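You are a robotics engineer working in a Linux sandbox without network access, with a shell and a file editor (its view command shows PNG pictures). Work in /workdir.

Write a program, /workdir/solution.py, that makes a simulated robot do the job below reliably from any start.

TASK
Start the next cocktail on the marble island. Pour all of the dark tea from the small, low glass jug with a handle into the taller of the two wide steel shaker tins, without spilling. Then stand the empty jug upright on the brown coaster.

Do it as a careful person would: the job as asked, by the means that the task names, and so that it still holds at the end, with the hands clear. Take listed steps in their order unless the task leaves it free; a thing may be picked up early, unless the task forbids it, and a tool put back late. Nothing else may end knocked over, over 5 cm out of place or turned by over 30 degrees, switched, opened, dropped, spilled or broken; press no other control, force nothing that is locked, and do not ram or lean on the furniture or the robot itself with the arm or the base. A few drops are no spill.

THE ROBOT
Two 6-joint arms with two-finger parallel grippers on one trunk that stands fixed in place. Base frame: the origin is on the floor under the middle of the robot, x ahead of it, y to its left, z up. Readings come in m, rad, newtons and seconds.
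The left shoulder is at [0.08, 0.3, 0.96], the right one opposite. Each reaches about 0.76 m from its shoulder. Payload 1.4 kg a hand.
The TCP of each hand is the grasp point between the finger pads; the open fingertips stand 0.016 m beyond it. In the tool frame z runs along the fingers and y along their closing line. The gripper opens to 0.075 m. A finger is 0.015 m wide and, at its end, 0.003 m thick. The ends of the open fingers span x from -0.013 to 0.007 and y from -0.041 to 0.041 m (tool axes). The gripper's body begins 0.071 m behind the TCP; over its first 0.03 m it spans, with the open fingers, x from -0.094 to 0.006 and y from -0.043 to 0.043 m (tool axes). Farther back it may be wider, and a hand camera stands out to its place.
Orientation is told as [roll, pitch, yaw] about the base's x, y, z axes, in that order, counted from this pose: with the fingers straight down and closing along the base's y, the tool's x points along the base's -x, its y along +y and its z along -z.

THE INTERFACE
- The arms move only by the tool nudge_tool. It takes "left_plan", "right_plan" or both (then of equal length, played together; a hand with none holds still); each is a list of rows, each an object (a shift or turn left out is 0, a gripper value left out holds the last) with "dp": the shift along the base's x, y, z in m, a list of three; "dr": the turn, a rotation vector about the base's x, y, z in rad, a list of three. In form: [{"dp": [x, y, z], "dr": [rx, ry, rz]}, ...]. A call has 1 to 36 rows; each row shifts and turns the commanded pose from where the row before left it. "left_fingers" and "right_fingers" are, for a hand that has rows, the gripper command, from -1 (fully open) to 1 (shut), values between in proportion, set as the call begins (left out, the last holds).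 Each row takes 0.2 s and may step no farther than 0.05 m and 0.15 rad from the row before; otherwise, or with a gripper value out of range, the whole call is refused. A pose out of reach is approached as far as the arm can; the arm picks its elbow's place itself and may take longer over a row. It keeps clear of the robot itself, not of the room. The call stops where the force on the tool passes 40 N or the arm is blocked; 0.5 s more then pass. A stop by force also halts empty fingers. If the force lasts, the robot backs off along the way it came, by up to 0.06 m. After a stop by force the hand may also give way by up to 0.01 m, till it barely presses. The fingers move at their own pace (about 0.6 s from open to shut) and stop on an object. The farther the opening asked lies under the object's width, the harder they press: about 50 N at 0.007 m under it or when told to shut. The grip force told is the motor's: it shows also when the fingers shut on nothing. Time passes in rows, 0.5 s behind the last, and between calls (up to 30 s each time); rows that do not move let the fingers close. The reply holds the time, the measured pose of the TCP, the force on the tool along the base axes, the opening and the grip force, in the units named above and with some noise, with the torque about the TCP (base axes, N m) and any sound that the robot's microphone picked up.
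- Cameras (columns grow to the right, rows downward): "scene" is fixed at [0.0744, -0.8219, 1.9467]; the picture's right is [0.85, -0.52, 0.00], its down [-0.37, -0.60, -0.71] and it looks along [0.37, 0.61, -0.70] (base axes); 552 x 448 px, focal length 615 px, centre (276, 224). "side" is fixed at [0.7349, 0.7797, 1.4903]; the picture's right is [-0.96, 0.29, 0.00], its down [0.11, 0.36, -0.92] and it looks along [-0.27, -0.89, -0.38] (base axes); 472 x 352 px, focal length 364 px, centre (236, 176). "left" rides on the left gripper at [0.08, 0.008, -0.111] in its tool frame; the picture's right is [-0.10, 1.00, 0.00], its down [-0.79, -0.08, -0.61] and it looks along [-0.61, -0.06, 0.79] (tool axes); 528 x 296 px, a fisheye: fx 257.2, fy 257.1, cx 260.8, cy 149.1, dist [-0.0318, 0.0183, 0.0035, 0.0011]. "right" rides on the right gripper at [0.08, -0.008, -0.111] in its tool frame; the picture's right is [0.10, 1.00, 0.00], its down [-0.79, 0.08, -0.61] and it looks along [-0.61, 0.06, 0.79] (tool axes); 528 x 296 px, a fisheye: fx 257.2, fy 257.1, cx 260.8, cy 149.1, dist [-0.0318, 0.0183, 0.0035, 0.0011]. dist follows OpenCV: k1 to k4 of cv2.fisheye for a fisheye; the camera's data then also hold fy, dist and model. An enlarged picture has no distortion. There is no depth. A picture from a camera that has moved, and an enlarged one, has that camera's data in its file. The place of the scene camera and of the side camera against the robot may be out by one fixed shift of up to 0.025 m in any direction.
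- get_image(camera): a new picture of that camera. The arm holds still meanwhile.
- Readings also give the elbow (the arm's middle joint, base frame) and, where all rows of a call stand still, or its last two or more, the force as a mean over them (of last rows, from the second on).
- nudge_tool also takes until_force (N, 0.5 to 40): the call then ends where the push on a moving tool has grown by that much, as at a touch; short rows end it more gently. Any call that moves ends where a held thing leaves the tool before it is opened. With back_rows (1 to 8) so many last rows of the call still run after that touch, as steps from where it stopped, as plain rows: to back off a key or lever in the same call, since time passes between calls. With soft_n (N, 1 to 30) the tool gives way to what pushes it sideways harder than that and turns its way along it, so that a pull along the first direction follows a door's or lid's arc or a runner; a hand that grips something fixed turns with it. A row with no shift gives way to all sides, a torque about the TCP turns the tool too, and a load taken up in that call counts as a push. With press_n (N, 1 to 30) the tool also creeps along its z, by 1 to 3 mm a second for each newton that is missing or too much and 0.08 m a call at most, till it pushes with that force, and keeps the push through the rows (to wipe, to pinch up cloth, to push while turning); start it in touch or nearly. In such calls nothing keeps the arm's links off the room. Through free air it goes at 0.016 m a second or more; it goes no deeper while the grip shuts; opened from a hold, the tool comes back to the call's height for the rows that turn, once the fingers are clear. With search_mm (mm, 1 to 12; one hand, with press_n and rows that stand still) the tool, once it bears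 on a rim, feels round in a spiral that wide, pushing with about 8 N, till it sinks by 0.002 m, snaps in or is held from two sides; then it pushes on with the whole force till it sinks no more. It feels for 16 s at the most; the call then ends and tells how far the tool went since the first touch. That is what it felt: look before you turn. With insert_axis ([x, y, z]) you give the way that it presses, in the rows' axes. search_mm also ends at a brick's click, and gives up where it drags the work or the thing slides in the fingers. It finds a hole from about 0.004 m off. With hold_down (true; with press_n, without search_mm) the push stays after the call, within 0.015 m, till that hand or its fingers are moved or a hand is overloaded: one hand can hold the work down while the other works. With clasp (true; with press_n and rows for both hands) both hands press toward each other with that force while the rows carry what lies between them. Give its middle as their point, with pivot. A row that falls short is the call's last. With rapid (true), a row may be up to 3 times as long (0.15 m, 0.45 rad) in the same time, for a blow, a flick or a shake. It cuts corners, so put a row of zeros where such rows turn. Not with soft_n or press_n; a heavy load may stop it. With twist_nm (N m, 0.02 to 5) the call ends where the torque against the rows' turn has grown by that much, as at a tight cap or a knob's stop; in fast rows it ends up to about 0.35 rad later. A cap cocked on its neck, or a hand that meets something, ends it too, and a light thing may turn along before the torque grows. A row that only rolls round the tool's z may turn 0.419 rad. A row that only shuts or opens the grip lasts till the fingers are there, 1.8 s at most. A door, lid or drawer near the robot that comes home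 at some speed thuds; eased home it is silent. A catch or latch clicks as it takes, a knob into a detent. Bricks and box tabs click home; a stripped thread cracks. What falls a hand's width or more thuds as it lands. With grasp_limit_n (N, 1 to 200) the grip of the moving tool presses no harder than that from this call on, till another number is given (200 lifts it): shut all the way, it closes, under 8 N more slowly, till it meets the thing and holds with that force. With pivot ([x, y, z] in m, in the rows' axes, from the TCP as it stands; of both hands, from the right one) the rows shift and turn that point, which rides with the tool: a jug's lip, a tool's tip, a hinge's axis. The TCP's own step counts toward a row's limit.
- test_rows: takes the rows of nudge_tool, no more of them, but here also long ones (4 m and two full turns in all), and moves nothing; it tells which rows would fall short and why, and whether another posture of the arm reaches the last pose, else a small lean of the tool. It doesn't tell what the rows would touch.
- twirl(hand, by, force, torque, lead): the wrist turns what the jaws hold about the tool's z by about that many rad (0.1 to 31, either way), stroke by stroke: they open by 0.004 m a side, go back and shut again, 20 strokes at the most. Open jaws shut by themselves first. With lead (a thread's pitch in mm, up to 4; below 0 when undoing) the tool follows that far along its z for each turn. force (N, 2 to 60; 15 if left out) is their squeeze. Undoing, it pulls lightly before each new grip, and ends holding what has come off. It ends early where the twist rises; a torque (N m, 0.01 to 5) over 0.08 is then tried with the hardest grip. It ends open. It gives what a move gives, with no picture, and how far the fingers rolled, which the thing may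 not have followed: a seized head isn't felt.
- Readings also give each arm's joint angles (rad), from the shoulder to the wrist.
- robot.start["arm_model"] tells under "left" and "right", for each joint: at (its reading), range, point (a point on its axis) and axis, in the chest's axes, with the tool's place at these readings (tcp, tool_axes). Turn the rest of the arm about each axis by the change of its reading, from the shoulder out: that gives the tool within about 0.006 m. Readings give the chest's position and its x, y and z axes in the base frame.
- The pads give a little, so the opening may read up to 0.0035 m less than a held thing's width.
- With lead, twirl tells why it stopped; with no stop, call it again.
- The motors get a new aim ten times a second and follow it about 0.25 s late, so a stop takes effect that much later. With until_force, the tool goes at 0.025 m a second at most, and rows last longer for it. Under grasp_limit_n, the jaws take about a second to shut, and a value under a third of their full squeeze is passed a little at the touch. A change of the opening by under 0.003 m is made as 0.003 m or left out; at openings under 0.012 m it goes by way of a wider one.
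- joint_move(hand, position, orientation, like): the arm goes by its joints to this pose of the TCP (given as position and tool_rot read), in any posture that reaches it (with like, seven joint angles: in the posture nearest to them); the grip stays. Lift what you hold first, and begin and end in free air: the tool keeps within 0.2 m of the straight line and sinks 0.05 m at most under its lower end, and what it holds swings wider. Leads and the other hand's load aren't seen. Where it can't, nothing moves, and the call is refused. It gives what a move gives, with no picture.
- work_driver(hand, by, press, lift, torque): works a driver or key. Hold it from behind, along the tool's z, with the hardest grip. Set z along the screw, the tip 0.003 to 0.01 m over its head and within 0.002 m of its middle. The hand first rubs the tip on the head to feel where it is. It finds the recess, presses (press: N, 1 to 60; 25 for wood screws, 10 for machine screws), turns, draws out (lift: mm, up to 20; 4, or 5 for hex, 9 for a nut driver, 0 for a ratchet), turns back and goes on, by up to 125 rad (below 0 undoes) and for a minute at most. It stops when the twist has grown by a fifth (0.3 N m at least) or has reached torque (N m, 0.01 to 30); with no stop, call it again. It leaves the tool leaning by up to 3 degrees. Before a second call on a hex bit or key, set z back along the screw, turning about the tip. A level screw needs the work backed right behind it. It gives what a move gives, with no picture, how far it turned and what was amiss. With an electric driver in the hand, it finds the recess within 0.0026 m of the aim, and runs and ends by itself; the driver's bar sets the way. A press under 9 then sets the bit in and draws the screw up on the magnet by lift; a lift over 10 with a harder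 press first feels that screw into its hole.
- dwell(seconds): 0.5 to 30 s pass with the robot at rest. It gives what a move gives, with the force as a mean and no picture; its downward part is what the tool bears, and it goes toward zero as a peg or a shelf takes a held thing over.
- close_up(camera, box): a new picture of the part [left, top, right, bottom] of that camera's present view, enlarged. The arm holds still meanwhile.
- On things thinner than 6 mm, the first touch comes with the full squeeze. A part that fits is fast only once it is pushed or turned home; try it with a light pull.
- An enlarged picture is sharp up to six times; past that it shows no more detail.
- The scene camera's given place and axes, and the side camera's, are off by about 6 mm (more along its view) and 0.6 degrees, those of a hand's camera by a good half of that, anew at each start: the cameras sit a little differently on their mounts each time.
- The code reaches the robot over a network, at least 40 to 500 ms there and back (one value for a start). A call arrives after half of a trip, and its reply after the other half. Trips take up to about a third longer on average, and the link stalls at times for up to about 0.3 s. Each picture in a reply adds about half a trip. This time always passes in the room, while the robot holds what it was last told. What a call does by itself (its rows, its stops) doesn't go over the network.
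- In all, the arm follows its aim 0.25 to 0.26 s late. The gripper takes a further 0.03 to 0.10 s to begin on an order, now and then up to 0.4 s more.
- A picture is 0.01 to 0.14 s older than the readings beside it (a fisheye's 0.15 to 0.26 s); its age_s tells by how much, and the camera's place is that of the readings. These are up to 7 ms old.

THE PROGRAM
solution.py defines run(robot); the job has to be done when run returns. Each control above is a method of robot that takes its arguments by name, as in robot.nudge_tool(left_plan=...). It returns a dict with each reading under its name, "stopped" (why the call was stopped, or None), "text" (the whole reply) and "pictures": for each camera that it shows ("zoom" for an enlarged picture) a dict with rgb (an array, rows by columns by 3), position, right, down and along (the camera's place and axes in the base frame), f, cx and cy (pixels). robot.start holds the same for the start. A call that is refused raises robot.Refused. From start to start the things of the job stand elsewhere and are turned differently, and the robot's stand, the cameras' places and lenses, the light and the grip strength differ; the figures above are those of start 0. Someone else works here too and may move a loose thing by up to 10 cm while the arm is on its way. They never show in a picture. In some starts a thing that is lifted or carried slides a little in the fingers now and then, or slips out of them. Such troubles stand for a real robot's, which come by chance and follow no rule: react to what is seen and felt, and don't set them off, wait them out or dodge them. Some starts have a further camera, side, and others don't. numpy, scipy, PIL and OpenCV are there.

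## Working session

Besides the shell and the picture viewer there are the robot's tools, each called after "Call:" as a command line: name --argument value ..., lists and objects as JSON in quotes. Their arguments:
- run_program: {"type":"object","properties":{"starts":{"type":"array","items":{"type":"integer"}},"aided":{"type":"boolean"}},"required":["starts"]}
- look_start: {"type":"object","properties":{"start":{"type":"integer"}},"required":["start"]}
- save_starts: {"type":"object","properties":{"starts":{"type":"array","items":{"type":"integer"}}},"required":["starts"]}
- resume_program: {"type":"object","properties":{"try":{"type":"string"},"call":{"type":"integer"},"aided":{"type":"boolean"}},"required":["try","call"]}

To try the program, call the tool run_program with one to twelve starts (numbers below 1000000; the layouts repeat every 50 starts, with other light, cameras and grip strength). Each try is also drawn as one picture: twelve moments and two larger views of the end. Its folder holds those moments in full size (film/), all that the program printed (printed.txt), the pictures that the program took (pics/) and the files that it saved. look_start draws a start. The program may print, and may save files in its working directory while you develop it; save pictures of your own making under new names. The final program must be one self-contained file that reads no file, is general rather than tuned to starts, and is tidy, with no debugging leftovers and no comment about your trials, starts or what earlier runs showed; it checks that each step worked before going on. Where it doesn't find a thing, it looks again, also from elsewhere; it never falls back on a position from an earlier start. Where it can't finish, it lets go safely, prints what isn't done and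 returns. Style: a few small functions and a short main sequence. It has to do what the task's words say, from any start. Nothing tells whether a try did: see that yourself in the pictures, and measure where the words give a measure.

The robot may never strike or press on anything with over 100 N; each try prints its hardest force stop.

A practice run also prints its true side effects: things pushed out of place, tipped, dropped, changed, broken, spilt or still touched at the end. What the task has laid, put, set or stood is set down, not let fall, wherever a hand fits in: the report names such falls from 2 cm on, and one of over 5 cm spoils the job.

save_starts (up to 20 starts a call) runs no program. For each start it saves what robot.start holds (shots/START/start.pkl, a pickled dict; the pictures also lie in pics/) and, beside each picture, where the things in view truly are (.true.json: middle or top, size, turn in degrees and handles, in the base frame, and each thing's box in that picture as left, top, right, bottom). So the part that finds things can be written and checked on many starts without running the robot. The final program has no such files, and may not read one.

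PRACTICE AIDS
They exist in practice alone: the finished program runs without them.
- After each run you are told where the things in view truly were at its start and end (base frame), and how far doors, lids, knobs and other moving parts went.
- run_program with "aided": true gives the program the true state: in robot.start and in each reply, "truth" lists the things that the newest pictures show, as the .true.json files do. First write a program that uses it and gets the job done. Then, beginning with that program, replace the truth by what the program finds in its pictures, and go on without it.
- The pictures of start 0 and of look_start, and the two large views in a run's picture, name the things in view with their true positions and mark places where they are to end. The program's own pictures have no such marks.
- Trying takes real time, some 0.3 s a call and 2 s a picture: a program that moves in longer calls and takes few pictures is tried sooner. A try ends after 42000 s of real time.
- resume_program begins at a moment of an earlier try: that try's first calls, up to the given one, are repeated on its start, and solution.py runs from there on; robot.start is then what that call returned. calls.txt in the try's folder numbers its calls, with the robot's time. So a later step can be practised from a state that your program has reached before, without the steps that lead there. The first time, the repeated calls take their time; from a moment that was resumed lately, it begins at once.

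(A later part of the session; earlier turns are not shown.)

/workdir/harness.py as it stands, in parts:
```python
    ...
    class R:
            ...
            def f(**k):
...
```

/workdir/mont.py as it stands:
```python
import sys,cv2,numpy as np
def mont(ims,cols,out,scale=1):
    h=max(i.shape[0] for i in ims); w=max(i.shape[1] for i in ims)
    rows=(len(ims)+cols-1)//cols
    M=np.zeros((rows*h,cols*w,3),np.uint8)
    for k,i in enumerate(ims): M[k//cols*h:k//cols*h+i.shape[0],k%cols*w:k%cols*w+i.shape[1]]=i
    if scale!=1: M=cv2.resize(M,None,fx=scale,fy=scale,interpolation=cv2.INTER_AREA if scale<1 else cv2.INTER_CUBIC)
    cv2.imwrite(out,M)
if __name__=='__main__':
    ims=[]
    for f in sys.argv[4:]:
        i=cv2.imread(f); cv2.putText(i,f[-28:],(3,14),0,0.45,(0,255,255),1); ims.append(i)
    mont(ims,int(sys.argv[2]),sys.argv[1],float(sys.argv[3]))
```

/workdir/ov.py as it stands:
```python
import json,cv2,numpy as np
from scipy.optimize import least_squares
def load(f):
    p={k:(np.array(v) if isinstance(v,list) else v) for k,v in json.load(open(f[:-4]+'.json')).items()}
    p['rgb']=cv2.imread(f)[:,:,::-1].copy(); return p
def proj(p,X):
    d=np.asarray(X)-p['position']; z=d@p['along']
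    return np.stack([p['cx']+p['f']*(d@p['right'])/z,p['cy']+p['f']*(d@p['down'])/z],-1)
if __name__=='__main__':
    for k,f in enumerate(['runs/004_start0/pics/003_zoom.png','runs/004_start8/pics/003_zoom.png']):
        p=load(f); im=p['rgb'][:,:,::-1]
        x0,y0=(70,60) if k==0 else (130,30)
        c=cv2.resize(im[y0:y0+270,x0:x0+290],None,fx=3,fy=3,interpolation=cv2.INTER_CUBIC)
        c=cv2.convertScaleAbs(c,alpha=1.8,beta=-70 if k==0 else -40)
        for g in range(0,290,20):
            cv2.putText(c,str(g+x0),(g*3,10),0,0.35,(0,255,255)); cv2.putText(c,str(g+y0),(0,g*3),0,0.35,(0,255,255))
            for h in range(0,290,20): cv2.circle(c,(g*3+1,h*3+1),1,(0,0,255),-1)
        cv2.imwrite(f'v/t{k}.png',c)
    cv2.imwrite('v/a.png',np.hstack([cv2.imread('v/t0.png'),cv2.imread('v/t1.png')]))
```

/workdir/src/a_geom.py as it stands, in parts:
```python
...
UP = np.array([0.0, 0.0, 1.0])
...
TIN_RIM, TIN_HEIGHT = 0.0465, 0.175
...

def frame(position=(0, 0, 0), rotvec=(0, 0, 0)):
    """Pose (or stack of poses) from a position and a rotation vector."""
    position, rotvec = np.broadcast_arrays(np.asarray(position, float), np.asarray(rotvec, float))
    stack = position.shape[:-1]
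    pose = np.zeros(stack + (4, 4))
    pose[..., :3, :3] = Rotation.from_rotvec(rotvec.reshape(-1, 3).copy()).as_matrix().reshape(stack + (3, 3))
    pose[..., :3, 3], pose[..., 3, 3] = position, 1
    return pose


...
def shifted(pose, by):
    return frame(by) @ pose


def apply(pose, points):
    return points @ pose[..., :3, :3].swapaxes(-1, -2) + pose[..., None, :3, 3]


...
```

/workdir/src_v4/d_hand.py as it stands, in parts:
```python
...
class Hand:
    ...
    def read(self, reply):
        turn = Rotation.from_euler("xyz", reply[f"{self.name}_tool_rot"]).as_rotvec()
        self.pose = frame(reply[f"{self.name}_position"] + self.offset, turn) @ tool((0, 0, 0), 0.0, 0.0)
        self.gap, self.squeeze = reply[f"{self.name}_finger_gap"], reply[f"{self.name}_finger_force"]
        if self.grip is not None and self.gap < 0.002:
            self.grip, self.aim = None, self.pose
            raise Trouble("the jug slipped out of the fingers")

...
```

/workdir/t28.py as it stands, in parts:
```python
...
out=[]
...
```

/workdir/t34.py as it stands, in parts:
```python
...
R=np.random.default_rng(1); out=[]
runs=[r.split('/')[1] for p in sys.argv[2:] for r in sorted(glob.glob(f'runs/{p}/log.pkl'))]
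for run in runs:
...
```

View /workdir/runs/040_start57/film.png

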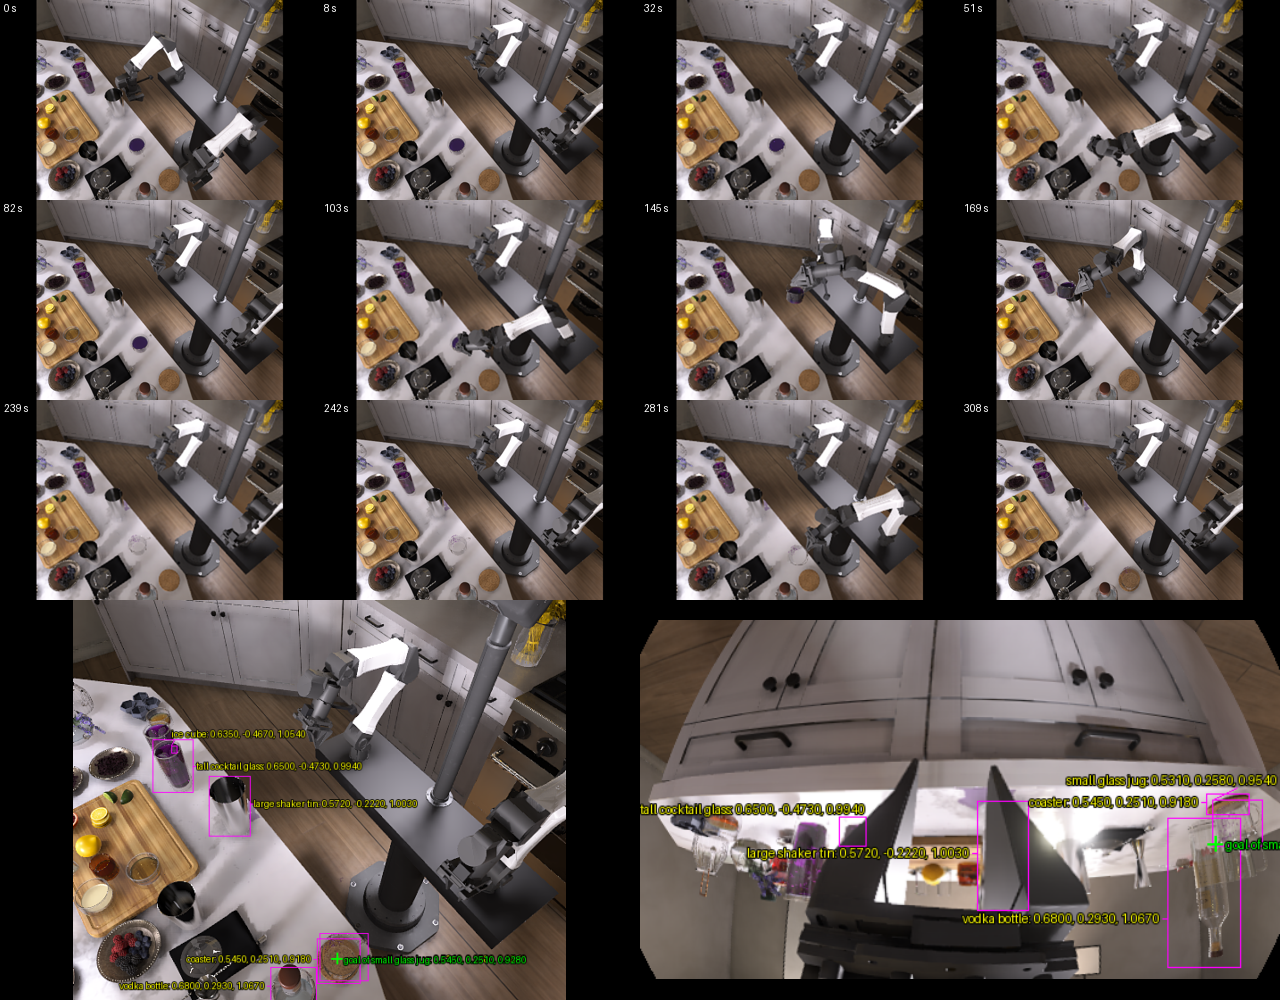

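```bash
cd /workdir && export OMP_NUM_THREADS=1 && python - <<'E'
from PIL import Image
import glob
fs=sorted(glob.glob('runs/040_start57/film/*'))
ims=[Image.open(fs[i]).convert('RGB') for i in (5,6,7,8)]
print(ims[0].size)
w,h=ims[0].size
cs=[im.crop((int(w*.15),int(h*.25),int(w*.6),int(h*.85))).resize((450,480),Image.LANCZOS) for im in ims]
o=Image.new('RGB',(1800,480))
for i,c in enumerate(cs): o.paste(c,(450*i,0))
o.save('v/f.png')
E
python show.py 040_start57:22,23,24,25,26,27,28,29,30,31,33,38; cat show.py | head -30
```

```text
(640, 400)
exec(open('dv.py').read())
T=[]
for a in sys.argv[1:]:
    run,ids=a.split(':'); L=entries(run)
    for i in ids.split(','):
        e=L[int(i)]; T.append(tile(e['z'],OUTL[e['kind']],e['fit'],f"{run[4:]} #{i} {e['camera']} q{e['q']:.2f}",340))
mont(T,min(4,len(T)),'v/m.png')
```

View /workdir/v/f.png

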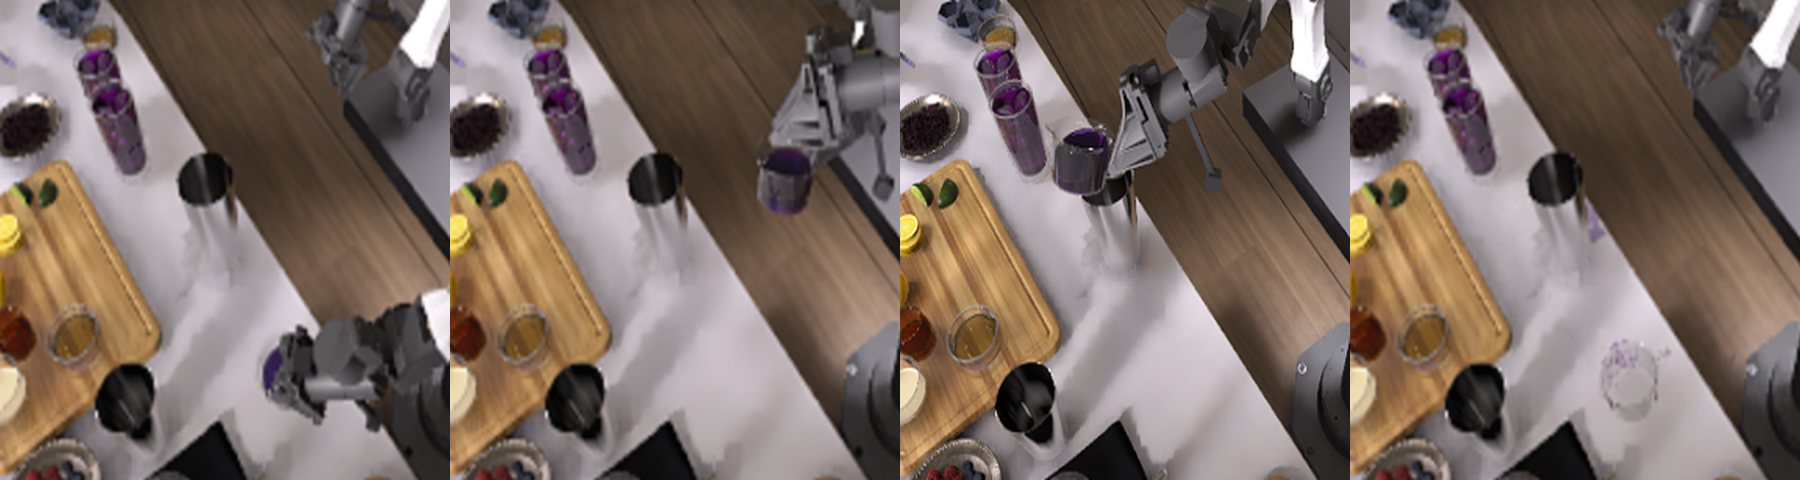

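View /workdir/v/m.png

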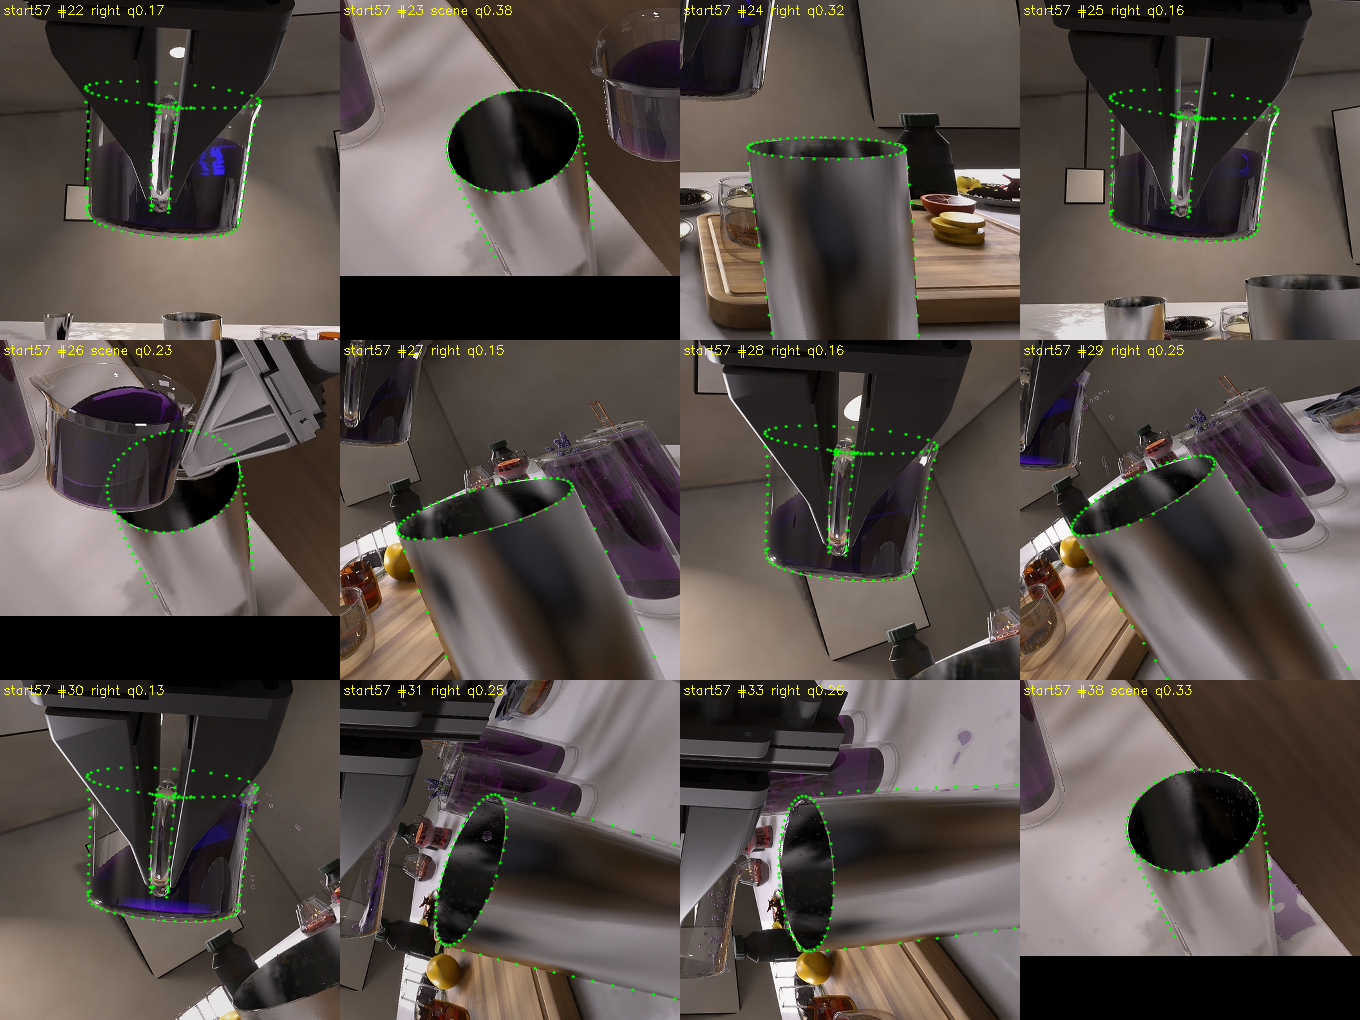

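```bash
cd /workdir && export OMP_NUM_THREADS=1 && cat > t35.py <<'E'
import re,glob,sys,numpy as np
A=[]
for f in sorted(sum((glob.glob(f'runs/{p}/text.txt') for p in sys.argv[1:]),[])):
    t=open(f).read()
    st=re.findall(r'stage (\d+) (\[.*?\]) lag (\[.*?\])',t)[:5]
    if len(st)==5:
        print(f.split('/')[1][4:].ljust(8),' '.join(f"{a:>3}{str(eval(b)).replace(' ',''):14}" for a,b,c in st))
        A.append([[int(a),*eval(b),*eval(c)] for a,b,c in st])
A=np.array(A,float); np.set_printoptions(precision=1,suppress=True,linewidth=150)
print(A.mean(0)); print(A.std(0))
E
python t35.py '036_*' '037_*' '038_*' '039_*' '040_*'; cat dv.py
```

```text
start13   22[-17,8,-11]     28[-1,6,-22]      68[3,5,-8]        92[-3,5,12]      121[-4,9,6]      
start14   15[-10,0,-9]      26[4,7,-19]       67[9,7,-6]        88[2,10,7]       116[0,12,10]     
start15   23[-3,6,-4]       30[1,4,-17]       71[5,3,-1]        91[2,3,11]       122[4,1,16]      
start16   18[0,4,-9]        26[0,4,-10]       65[14,5,-16]      85[7,7,0]        116[4,5,19]      
start17   18[-9,-1,-14]     27[3,10,-16]      67[-2,6,-4]       89[-6,7,13]      118[-3,7,2]      
start2    20[-1,4,-14]      28[-3,4,-11]      66[12,9,-20]      87[5,8,4]        119[1,6,20]      
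start3    16[-3,3,-9]       25[6,5,-20]       64[15,7,-9]       84[10,8,2]       113[11,11,14]    
start5    23[-10,-5,-12]    30[1,1,-17]       70[-3,-1,2]       91[-10,2,16]     120[-7,0,5]      
start18   22[-8,5,-6]       29[-1,8,-13]      70[-1,2,1]        89[-1,5,4]       121[-5,2,13]     
start19   21[3,7,-8]        29[6,2,-21]       70[9,0,4]         90[4,2,12]       119[1,0,19]      
start21   21[-5,0,-3]       29[1,5,-17]       69[0,3,-3]        90[-3,5,11]      119[-3,2,9]      
start22   24[0,-7,7]        31[3,-5,-11]      71[7,-9,3]        90[3,1,10]       120[-1,0,20]     
start24   24[0,1,-9]        33[-1,-1,-5]      73[5,3,-7]        93[-3,2,11]      123[-5,-5,21]    
start25   24[-4,3,-6]       33[0,-4,-15]      74[-1,-5,9]       94[-6,-4,17]     124[-9,-3,13]    
start26   16[0,5,-9]        24[11,8,-22]      65[16,2,-12]      87[9,4,4]        119[12,6,14]     
start27   20[3,6,-11]       28[6,4,-18]       67[15,1,-3]       88[9,6,7]        119[8,2,18]      
start20   24[-7,6,-10]      30[-3,5,-15]      73[-5,-3,12]      94[-12,-3,19]    125[-10,-2,9]    
start22   24[3,-3,-8]       34[3,-6,-4]       71[9,-6,-7]       91[1,1,8]        122[-1,-3,17]    
start23   25[-7,-6,-16]     35[0,-3,-15]      76[-6,-10,13]     97[-14,-10,24]   127[-15,-8,4]    
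start26   17[0,7,-10]       26[9,5,-21]       66[15,2,-9]       87[11,7,2]       117[8,3,13]      
start27   21[0,3,-7]        29[3,2,-8]        68[15,6,-8]       89[10,5,4]       119[8,2,18]      
start4    22[0,-1,-9]       29[3,2,-13]       66[14,6,-10]      88[5,5,5]        118[-1,5,19]     
start28   19[-1,4,-10]      28[3,6,-19]       67[13,5,-4]       87[9,8,5]        119[7,5,17]      
start29   19[0,3,-5]        29[6,2,-5]        67[21,6,-13]      88[14,9,0]       116[22,1,17]     
start30   22[-1,1,-8]       30[2,1,-20]       69[5,-3,3]        91[1,2,13]       120[-3,0,19]     
start31   17[-5,1,-15]      24[2,8,-24]       62[8,11,-9]       83[7,6,1]        113[7,10,14]     
start32   19[0,3,-12]       29[-2,2,-16]      67[4,0,-6]        89[-1,2,10]      120[0,0,17]      
start33   21[1,1,-14]       28[-1,3,-9]       64[13,6,-15]      85[7,6,4]        116[2,6,22]      
start34   17[-3,-1,-7]      26[7,4,-19]       66[10,0,-5]       86[7,3,4]        117[4,5,13]      
start35   22[-11,10,-15]    30[0,7,-19]       69[-1,3,-1]       90[-3,5,10]      120[-8,4,11]     
start36   23[-3,-6,-6]      31[1,1,-15]       70[3,-1,2]        91[1,-2,12]      121[0,2,11]      
start37   20[0,10,0]        28[5,4,-15]       68[9,2,-5]        90[8,3,4]        120[8,-1,9]      
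start39   24[-6,3,-2]       34[-3,-3,-11]     76[-5,-9,15]      96[-10,-3,23]    125[-6,-9,7]     
start50   19[0,-2,-15]      28[-3,3,-11]      69[4,2,-12]       89[-3,4,9]       120[-8,4,14]     
start51   19[0,6,-1]        27[2,3,-14]       70[8,2,-3]        91[5,2,12]       120[4,3,12]      
start56   24[0,-1,-10]      31[4,1,-8]        68[12,-2,-5]      89[3,2,5]        120[-1,-1,22]    
start57   29[-3,-1,4]       37[-5,-6,-3]      79[-10,-9,17]     99[-18,-3,20]    127[-16,-3,10]   
start58   23[-3,4,-14]      30[-2,7,-10]      70[-4,2,1]        89[-4,5,7]       121[-7,6,9]      
start59   19[0,2,-12]       26[6,6,-21]       66[8,8,-6]        85[10,4,2]       117[6,8,14]      
start60   17[-12,-3,-22]    25[0,6,-25]       64[-4,7,-7]       84[-5,12,6]      117[-5,11,12]    
start61   22[-2,5,-5]       31[0,0,-7]        70[15,5,-10]      90[9,1,6]        120[7,-2,18]     
start62   24[4,-2,2]        33[1,-4,-10]      74[1,-7,8]        95[-2,-8,21]     124[-2,-2,9]     
start88   19[-4,-1,-10]     27[4,4,-16]       67[13,5,-3]       88[4,8,9]        116[5,1,12]      
[[ 20.9  -2.9   1.9  -8.5  -0.2   0.3  -2.6]
 [ 29.1   1.8   2.7 -14.6   3.7   1.2  -8.9]
 [ 68.8   6.2   1.5  -3.2   7.8   1.1   0.8]
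 [ 89.5   1.4   3.3   9.    3.1   0.8  10.4]
 [119.7   0.2   2.3  13.7   1.3   0.   12.7]]
[[2.9 4.5 4.1 5.6 1.9 1.3 2.8]
 [2.9 3.4 3.9 5.6 1.8 1.1 3.8]
 [3.5 7.4 5.2 8.2 1.9 0.9 5.1]
 [3.4 7.3 4.5 6.1 1.6 1.1 4.4]
 [3.1 7.4 4.8 5.  1.2 1.  3.7]]
import glob,json,pickle,time,sys
for _f in sorted(glob.glob('src/[a-c]_*.py')): exec(open(_f).read())
from ov import load
from mont import mont
np.set_printoptions(precision=3,suppress=True,linewidth=200)
def draw(im,p,outlines,pose,col=(0,255,0),k=1):
    L=lines_of(outlines,p,pose,0.002); u,v=project(p,apply(pose,L[L[:,6]==1][::2,:3]))
    for a,b in zip(u,v):
        if abs(a)<1e4 and abs(b)<1e4: cv2.circle(im,(int(((a+.5)*k-.5)*16),int(((b+.5)*k-.5)*16)),14,col,-1,cv2.LINE_AA,4)
def bgr(p,k=1): return cv2.resize(p['rgb'][:,:,::-1],None,fx=k,fy=k,interpolation=cv2.INTER_CUBIC)
def true_poses(T):
    P=lambda n:np.array([*T[n]['centre'][:2],0.915]); j=T['small glass jug']; y=np.radians(j['yaw'])
    return {'jug':upright(np.array(j['centre'])-0.0333*UP+0.01*level(y),y),'tin':upright(P('large shaker tin')),'co':upright(P('coaster'))}
def logs(pattern):
    for f in sorted(glob.glob(f'runs/{pattern}/log.pkl')):
        for e in pickle.load(open(f,'rb')): e['run']=f.split('/')[1]; yield e
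def tile(p,outlines,pose,text,size=320):
    k=size/p['rgb'].shape[1]; im=bgr(p,k)
    if pose is not None: draw(im,p,outlines,pose,k=k)
    if p['down'][2]>0: im=im[::-1,::-1].copy()
    cv2.putText(im,text,(3,14),0,0.42,(0,255,255),1); return im
def entries(run):
    L=pickle.load(open(f'runs/{run}/log.pkl','rb'))
    for e in L: e['z']['rgb']=cv2.imdecode(e['z']['jpg'],1); e['z']['edges']=None
    return L
OUTL={'jug':[glass_outline,handle_outline],'held':[glass_outline,handle_outline],'tall tin':[tin_outline],'coaster':[coaster_outline]}
```

```bash
cd /workdir && export OMP_NUM_THREADS=1 && cat > t36.py <<'E'
exec(open('dv.py').read())
import re
runs=sorted(sum((glob.glob(f'runs/{p}/log.pkl') for p in sys.argv[1:]),[]))
A=[]
for f in runs:
    L=pickle.load(open(f,'rb')); out=[]
    for i,e in enumerate(L[:-1]):
        if e['kind']=='tall tin' and e['camera']=='right' and e['ok'] and L[i+1]['kind']=='held' and L[i+1]['call']-e['call']==1:
            tin=e['fit']; h=L[i+1]; j=h['truth']['small glass jug']; t=h['truth']['large shaker tin']
            sh=np.array(e['z']['position'])-np.array(h['z']['position'])
            jug=shifted(h['fit'],sh)
            mouth=apply(tin,TIN_HEIGHT*UP)[0]; c=apply(jug,np.array([-0.01,0,0.0335]))[0]-mouth
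            ax=np.cross(tin[:3,2],UP); R=Rotation.from_rotvec(ax).as_matrix()
            true=np.subtract(j['centre'],t['centre'])-0.0875*UP
            tl=np.degrees(np.arccos(jug[2,2])); tl2=np.degrees(np.arccos((R@jug[:3,2])[2]))
            row=[j['tilt'],tl-j['tilt'],tl2-j['tilt'],*(1000*(c-true)),*(1000*(R@c-true)),*np.degrees(ax[:2])]
            out.append(row)
    if len(out)==5:
        A.append(out); print(f.split('/')[1][4:].ljust(8),' | '.join(f"{r[0]:3.0f} {r[1]:+.0f}>{r[2]:+.0f} {r[3]:+.0f},{r[4]:+.0f}>{r[6]:+.0f},{r[7]:+.0f} ax{r[9]:+.0f},{r[10]:+.0f}" for r in out[:4]))
A=np.array(A); np.set_printoptions(precision=1); print(A.mean(0)); print(A.std(0))
E
python t36.py '036_*' '037_*' '038_*' '039_*' '040_*' | tail -42
```

```text
start22    6 +3>+1 +0,+5>+3,+2 ax+3,+3 |  24 +3>+3 +1,+4>+5,-1 ax+3,+3 |  31 +0>+2 +0,+3>+4,-1 ax+3,+3 |  71 -0>+2 -1,-1>+3,-5 ax+3,+3
start24   11 +1>+1 +1,+0>+1,-3 ax+2,+0 |  24 -1>+1 +2,+1>+3,-1 ax+2,+1 |  33 -2>-1 +4,+1>+5,-1 ax+2,+1 |  73 -3>-1 +4,-0>+6,-3 ax+3,+1
start25   10 +2>+3 +1,-1>+1,-4 ax+3,-1 |  24 -3>+0 +4,+3>+2,-1 ax+3,-1 |  33 -3>+0 +5,+1>+4,-2 ax+3,-1 |  74 -2>+1 +4,-0>+4,-5 ax+4,-0
start26    9 +6>+3 -1,-5>+3,-0 ax-4,+3 |  16 +8>+3 -4,-6>+1,-1 ax-3,+4 |  24 +4>+1 -1,-4>+3,-0 ax-3,+4 |  65 +4>+0 -1,-4>+4,-2 ax-2,+4
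start27    7 +6>+2 -2,-4>+3,-2 ax-2,+4 |  20 +2>+0 -3,-2>+3,-1 ax-1,+4 |  28 +3>+1 -1,-2>+4,-1 ax-1,+5 |  67 +3>+1 -3,-3>+2,-3 ax-0,+4
start20    9 -1>+1 +8,+2>+6,+1 ax+1,-2 |  24 -2>+1 +9,-1>+5,-4 ax+2,-3 |  30 -1>+2 +9,-2>+5,-3 ax+1,-3 |  73 -2>+1 +7,-2>+3,-4 ax+2,-2
start22    2 +3>+1 +0,+2>+3,-0 ax+3,+3 |  24 -2>-0 +1,+4>+6,+0 ax+3,+4 |  34 -1>+0 +2,+4>+7,-1 ax+3,+3 |  71 -2>-1 +2,-1>+6,-4 ax+3,+3
start23   13 -3>+2 +7,+4>+2,-2 ax+5,-4 |  25 -3>+3 +5,+4>-0,-0 ax+4,-5 |  35 -4>+2 +6,+2>+1,-2 ax+4,-4 |  76 -5>-0 +7,+3>+2,-3 ax+4,-4
start26    7 +6>+2 -1,-6>+3,-1 ax-4,+3 |  17 +6>+1 -3,-4>+2,+0 ax-3,+4 |  26 +3>-0 +0,-3>+5,+0 ax-3,+4 |  66 +3>-0 -3,-5>+1,-3 ax-2,+5
start27   10 +0>-3 +0,-3>+4,-1 ax-2,+3 |  21 +3>-0 -2,-2>+4,-0 ax-1,+4 |  29 +2>+0 -1,-2>+5,-1 ax-1,+4 |  68 +1>-0 -1,-3>+4,-3 ax-0,+5
start4     6 +3>+1 +2,+1>+5,+3 ax-2,+3 |  22 +3>+0 +2,-1>+6,+2 ax-2,+3 |  29 +4>+1 +1,-3>+5,-1 ax-2,+3 |  66 +2>-0 +3,-4>+5,-3 ax-1,+3
start28    9 +3>+0 +1,-2>+4,+1 ax-3,+2 |  19 +3>+0 +1,-4>+5,-1 ax-2,+3 |  28 +4>+1 +1,-4>+5,-1 ax-2,+3 |  67 +3>-0 -2,-5>+1,-2 ax-2,+3
start29    7 +3>-2 +1,+1>+8,+4 ax-3,+7 |  19 +4>-1 -3,-2>+6,+0 ax-2,+7 |  28 +3>+0 -3,-2>+7,-1 ax-1,+7 |  67 +3>-0 -3,-4>+4,-3 ax-1,+7
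start30    8 +3>+2 +4,+1>+6,+1 ax+0,+2 |  22 +1>+1 +3,+0>+5,-0 ax+0,+2 |  30 +0>+0 +4,-1>+6,-1 ax+0,+2 |  69 +0>+1 +2,-3>+4,-4 ax+1,+2
start31   12 +1>+0 +6,+0>+9,+7 ax-6,+3 |  17 +7>+1 +3,-8>+8,-1 ax-6,+3 |  24 +8>+1 +3,-9>+6,-2 ax-6,+3 |  62 +7>+0 +1,-10>+3,-4 ax-6,+2
start32    8 +3>+1 +3,+1>+4,+3 ax-1,+1 |  19 +2>+1 +4,-2>+6,-0 ax-1,+1 |  29 +2>+1 +4,-1>+5,-0 ax-1,+1 |  67 +2>+1 +4,-4>+5,-3 ax-1,+1
start33    7 +1>-0 +4,+0>+7,+4 ax-4,+3 |  21 +4>-0 +2,-4>+6,-0 ax-3,+3 |  28 +3>-0 +3,-5>+7,-1 ax-3,+3 |  64 +5>+1 -0,-6>+3,-3 ax-3,+3
start34    8 +8>+6 +1,+0>+4,+3 ax-3,+3 |  17 +6>+2 -3,-5>+2,-0 ax-3,+3 |  26 +4>+0 +0,-5>+4,-2 ax-3,+3 |  66 +4>-0 -1,-7>+3,-4 ax-2,+3
start35   12 -1>+0 +7,+0>+6,+2 ax-2,-1 |  22 +1>+1 +5,-4>+4,-2 ax-2,-1 |  30 +2>+2 +7,-5>+6,-3 ax-2,-1 |  69 +2>+1 +5,-6>+4,-4 ax-1,-1
start36    9 +1>-1 +5,+4>+6,+3 ax+1,+2 |  23 +0>-0 +3,-0>+5,-2 ax+1,+1 |  31 +0>+1 +4,-1>+5,-2 ax+1,+1 |  70 +0>+1 +2,-3>+3,-4 ax+1,+1
start37    7 +4>+0 -1,-2>+3,-2 ax-0,+4 |  20 +2>+0 -0,-1>+4,-2 ax+1,+3 |  28 +3>+2 +1,-2>+5,-3 ax+1,+3 |  68 +1>+1 -2,-2>+2,-4 ax+2,+4
start39   11 -0>+2 +4,+2>+4,-3 ax+4,-0 |  24 -3>+2 +7,+5>+4,-1 ax+4,-2 |  34 -4>-0 +7,+4>+5,-1 ax+4,-2 |  76 -3>+1 +5,+3>+4,-4 ax+5,-1
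start50   11 +4>+4 +0,-0>-1,+2 ax-2,-1 |  19 +4>+2 +3,-3>+2,-0 ax-2,-1 |  28 +1>+0 +6,-4>+5,-1 ax-2,-1 |  69 +1>+1 +6,-5>+5,-4 ax-1,-1
start51    7 +4>+2 +1,+1>+4,+1 ax-1,+3 |  19 +5>+2 +1,-3>+5,-3 ax+0,+3 |  27 +3>+1 -0,-3>+3,-4 ax+0,+3 |  70 +1>-1 -2,-4>+1,-5 ax+1,+3
start56   10 +3>+1 +3,-3>+5,-4 ax+1,+2 |  24 +2>+1 +0,-0>+4,-1 ax+1,+3 |  31 +2>+2 -0,-0>+4,-1 ax+1,+3 |  68 +1>+2 +2,-2>+6,-4 ax+3,+4
start57   13 -4>+1 +4,+5>+2,-2 ax+6,-2 |  29 -5>+1 +10,+6>+3,-3 ax+6,-4 |  37 -7>-0 +9,+5>+4,-4 ax+6,-4 |  79 -7>+0 +11,+1>+5,-7 ax+6,-4
start58    8 -3>-1 +8,+4>+7,+6 ax-2,-1 |  23 +0>-0 +4,-5>+5,-3 ax-1,+0 |  30 +1>+0 +5,-6>+5,-4 ax-2,-0 |  70 +1>+0 +4,-6>+4,-4 ax-2,-1
start59    5 +1>-2 +2,+1>+6,+4 ax-3,+4 |  19 +5>+2 -0,-5>+5,-2 ax-2,+4 |  26 +5>+1 +1,-4>+6,-1 ax-3,+4 |  66 +3>-0 -2,-6>+2,-3 ax-3,+3
start60   12 -1>-0 +13,+3>+12,+9 ax-5,-1 |  17 +5>+2 +7,-7>+6,-1 ax-5,-1 |  25 +6>+2 +9,-7>+8,-1 ax-6,-1 |  64 +6>+2 +9,-10>+7,-4 ax-6,-2
start61    8 +3>+1 +2,-4>+5,-4 ax+1,+2 |  22 +1>+0 +1,-0>+5,-1 ax+1,+3 |  31 -0>-0 -1,-0>+4,-2 ax+1,+3 |  70 -0>-0 -2,-1>+2,-3 ax+2,+4
start62    9 +2>+0 +0,+2>+2,-2 ax+5,+2 |  24 -2>+0 +4,+5>+5,-2 ax+5,+1 |  33 -3>+0 +3,+3>+4,-4 ax+5,+1 |  74 -4>-1 +1,+3>+3,-4 ax+5,+2
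start88    9 +4>+1 +4,+0>+8,+4 ax-3,+4 |  19 +5>+1 +1,-4>+5,-0 ax-3,+3 |  27 +4>+0 +2,-5>+6,-2 ax-3,+3 |  67 +3>+0 +0,-7>+4,-4 ax-2,+3
[[ 8.7  1.7  0.8  3.5  0.3  3.4  5.   1.3  5.  -1.   1.6]
 [20.9  2.1  0.9  2.3 -2.   3.8  4.4 -1.2  3.7 -0.7  1.6]
 [29.1  1.7  0.6  2.9 -2.5  3.8  4.9 -1.9  3.2 -0.6  1.6]
 [68.8  1.3  0.4  1.9 -3.9  2.5  3.5 -3.8  1.6 -0.3  1.6]
 [89.5  1.1  0.4  1.5 -4.7  1.2  3.4 -4.8  0.7 -0.   1.6]]
[[2.2 2.5 1.6 3.3 2.6 4.7 2.7 3.2 0.8 2.8 2.2]
 [2.9 3.1 1.  3.2 3.6 2.4 1.6 1.2 0.6 2.7 2.5]
 [2.9 3.  0.8 3.  3.2 2.3 1.4 1.2 0.6 2.7 2.5]
 [3.5 3.  0.7 3.4 3.2 2.5 1.5 0.9 0.7 2.8 2.5]
 [3.4 3.  0.7 4.1 3.7 2.  1.8 1.  0.8 2.8 2.5]]
```

```bash
cd /workdir && for f in runs/03[5-9]_*/text.txt runs/040_*/text.txt; do python - $f <<'E'
import sys,re
L=open(sys.argv[1]).read().split('\n'); out=[]
for i,l in enumerate(L):
    if 'take right H' in l:
        nxt=[m for m in L[i+1:i+22]]
        k=next((j for j,m in enumerate(nxt) if ' two ' in m),None)
        if k is None or any('take' in m for m in nxt[:k]): continue
        pm=[m for m in L[:i] if ' miss ' in m][-1]
        two=[re.sub(r'.*two ','',m).replace('gaps ','') for m in nxt[k:] if ' two ' in m]
        path=[re.sub(r'.*PATH','PATH',m) for m in nxt[k:k+6] if 'PATH' in m]
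        g=[re.sub(r'.*grip (q\S+ \[.*?\]) rot (\[.*?\]).*',r'\1\2',m) for m in nxt[k:] if ' grip ' in m][:1]
        print(sys.argv[1].split('/')[1].replace('start',''),pm[pm.index('miss')+5:].replace(', ',','),'|',two[0],'>',two[-1][-11:],*path,*(g if path else []))
E
done | cut -c1-150
```

```text
036_13 [1,-2,2] 4 56  | 256 7 4 56 56 > 9 7 4 56 56
036_14 [1,-4,2] 6 50  | 283 7 6 49 49 > 0 7 6 50 50
036_15 [1,-4,6] 4 56  | 259 5 3 56 56 > 5 5 3 56 56
036_16 [0,-3,2] 5 60  | 272 6 5 59 59 > 1 6 5 59 59
036_17 [-1,-4,0] 7 51  | 256 6 7 51 51 > 6 6 7 51 51
036_17 [0,-3,3] 6 51  | 261 7 6 51 51 > 5 7 6 52 51
036_2 [0,-2,-2] 6 55  | 281 6 5 55 55 > 9 6 5 55 55
036_3 [-1,-4,1] 7 58  | 259 6 7 58 58 > 2 6 7 58 58
036_5 [0,-5,4] 7 50  | 259 6 6 50 50 > 4 6 6 50 50
036_5 [0,-6,6] 8 50  | 257 7 7 50 50 > 6 7 7 50 50
037_18 [0,-3,2] 6 60  | 259 7 5 60 59 > 8 7 5 60 59
037_19 [1,-2,2] 6 53  | 241 6 6 54 54 > 9 6 6 54 54
037_21 [1,-5,6] 5 58  | 249 7 5 58 58 > 0 7 5 58 58
037_22 [0,-6,5] 7 50  | 144 7 0 50 39 > 7 7 0 49 39 PATH 144 z 45 q0.16 [-2, 0, -3][-0.0, 0.0, -0.0]
037_24 [-1,-2,1] 7 54  | 254 6 3 54 54 > 7 6 3 54 54
037_25 [-1,-4,6] 7 55  | 278 7 7 55 56 > 1 7 7 55 56
037_26 [-1,-3,2] 7 53  | 261 7 7 53 53 > 7 7 7 53 53
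037_27 [1,0,-1] 7 50  | 133 7 0 50 38 > 6 7 0 50 39 PATH 133 z 56 q0.14 [-5, 0, -4][-1.0, 11.0, 0.0]
038_20 [0,-5,4] 6 56  | 278 5 5 56 56 > 3 5 5 56 56
038_22 [0,-4,3] 7 50  | 277 6 7 50 50 > 0 6 7 50 50
038_23 [-2,-3,0] 6 58  | 274 7 5 59 58 > 2 7 5 58 58
038_26 [-1,-2,1] 6 53  | 260 5 6 53 53 > 3 5 6 54 52
038_27 [-1,-2,1] 6 50  | 144 6 0 50 37 > 1 6 0 50 36 PATH 144 z 76 q0.15 [2, -1, 16][-0.0, -0.0, -0.0]
038_27 [1,-1,0] 5 50  | 261 6 4 50 50 > 5 6 4 50 50
038_4 [-1,-5,5] 6 58  | 240 7 6 58 58 > 5 7 6 58 58
039_28 [0,-3,1] 6 50  | 261 6 6 50 50 > 1 6 6 49 50
039_29 [0,-2,2] 6 55  | 108 7 0 55 42 > 9 6 0 55 43 PATH 108 z 63 q0.16 [6, -5, 21][-3.0, 2.0, -1.0]
039_29 [0,-1,-1] 8 55  | 279 6 7 55 55 > 9 6 7 56 55
039_30 [0,-2,1] 5 57  | 250 7 5 57 58 > 0 7 5 57 56
039_31 [-3,-7,5] 7 57  | 62 7 0 57 44 > 0 7 0 57 44 PATH 62 z 41 q0.16 [3, 3, 28][-3.0, 1.0, -1.0]
039_31 [-2,-6,5] 7 57  | 262 6 6 57 57 > 0 6 6 57 57
039_32 [-1,-3,-2] 6 58  | 267 6 6 57 57 > 8 6 6 58 57
039_33 [0,-2,0] 4 57  | 256 6 4 57 57 > 5 6 4 57 57
039_34 [-1,-1,-1] 6 56  | 268 6 4 56 57 > 6 6 4 56 56
039_35 [0,-4,2] 6 59  | 262 6 6 59 59 > 1 6 6 59 59
039_36 [0,-4,5] 6 53  | 270 7 6 53 53 > 7 7 6 53 53
039_37 [0,-3,0] 5 50  | 265 6 5 50 50 > 4 6 5 50 50
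039_39 [2,-4,6] 7 57  | 80 7 0 57 44 > 3 6 0 57 44 PATH 80 z 3 q0.16 [0, -1, 2][-1.0, -4.0, 0.0]
040_50 [0,-2,0] 7 50  | 280 7 7 50 50 > 3 7 6 50 50
040_51 [0,-2,1] 5 55  | 147 6 5 55 55 > 5 6 5 55 55
040_56 [-1,-3,4] 7 56  | 258 6 7 56 56 > 1 6 7 56 56
040_57 [1,-4,5] 4 53  | 90 6 0 52 41 > 0 6 0 53 41 PATH 90 z 18 q0.17 [6, 2, 4][-0.0, 2.0, -1.0]
040_58 [-1,-4,1] 6 57  | 254 7 5 57 56 > 0 7 5 56 57
040_59 [0,-4,5] 5 56  | 258 7 5 56 56 > 1 7 5 56 56
040_60 [-1,-2,2] 6 52  | 256 6 5 52 52 > 1 6 5 52 53
040_60 [-2,-4,2] 8 52  | 255 6 6 52 52 > 4 6 6 52 52
040_61 [1,-6,8] 5 53  | 259 5 5 53 52 > 6 5 5 53 53
040_62 [0,-3,4] 6 60  | 273 6 5 60 60 > 8 6 5 60 60
040_88 [-2,-8,6] 3 58  | 265 6 3 58 58 > 3 6 2 58 57
```

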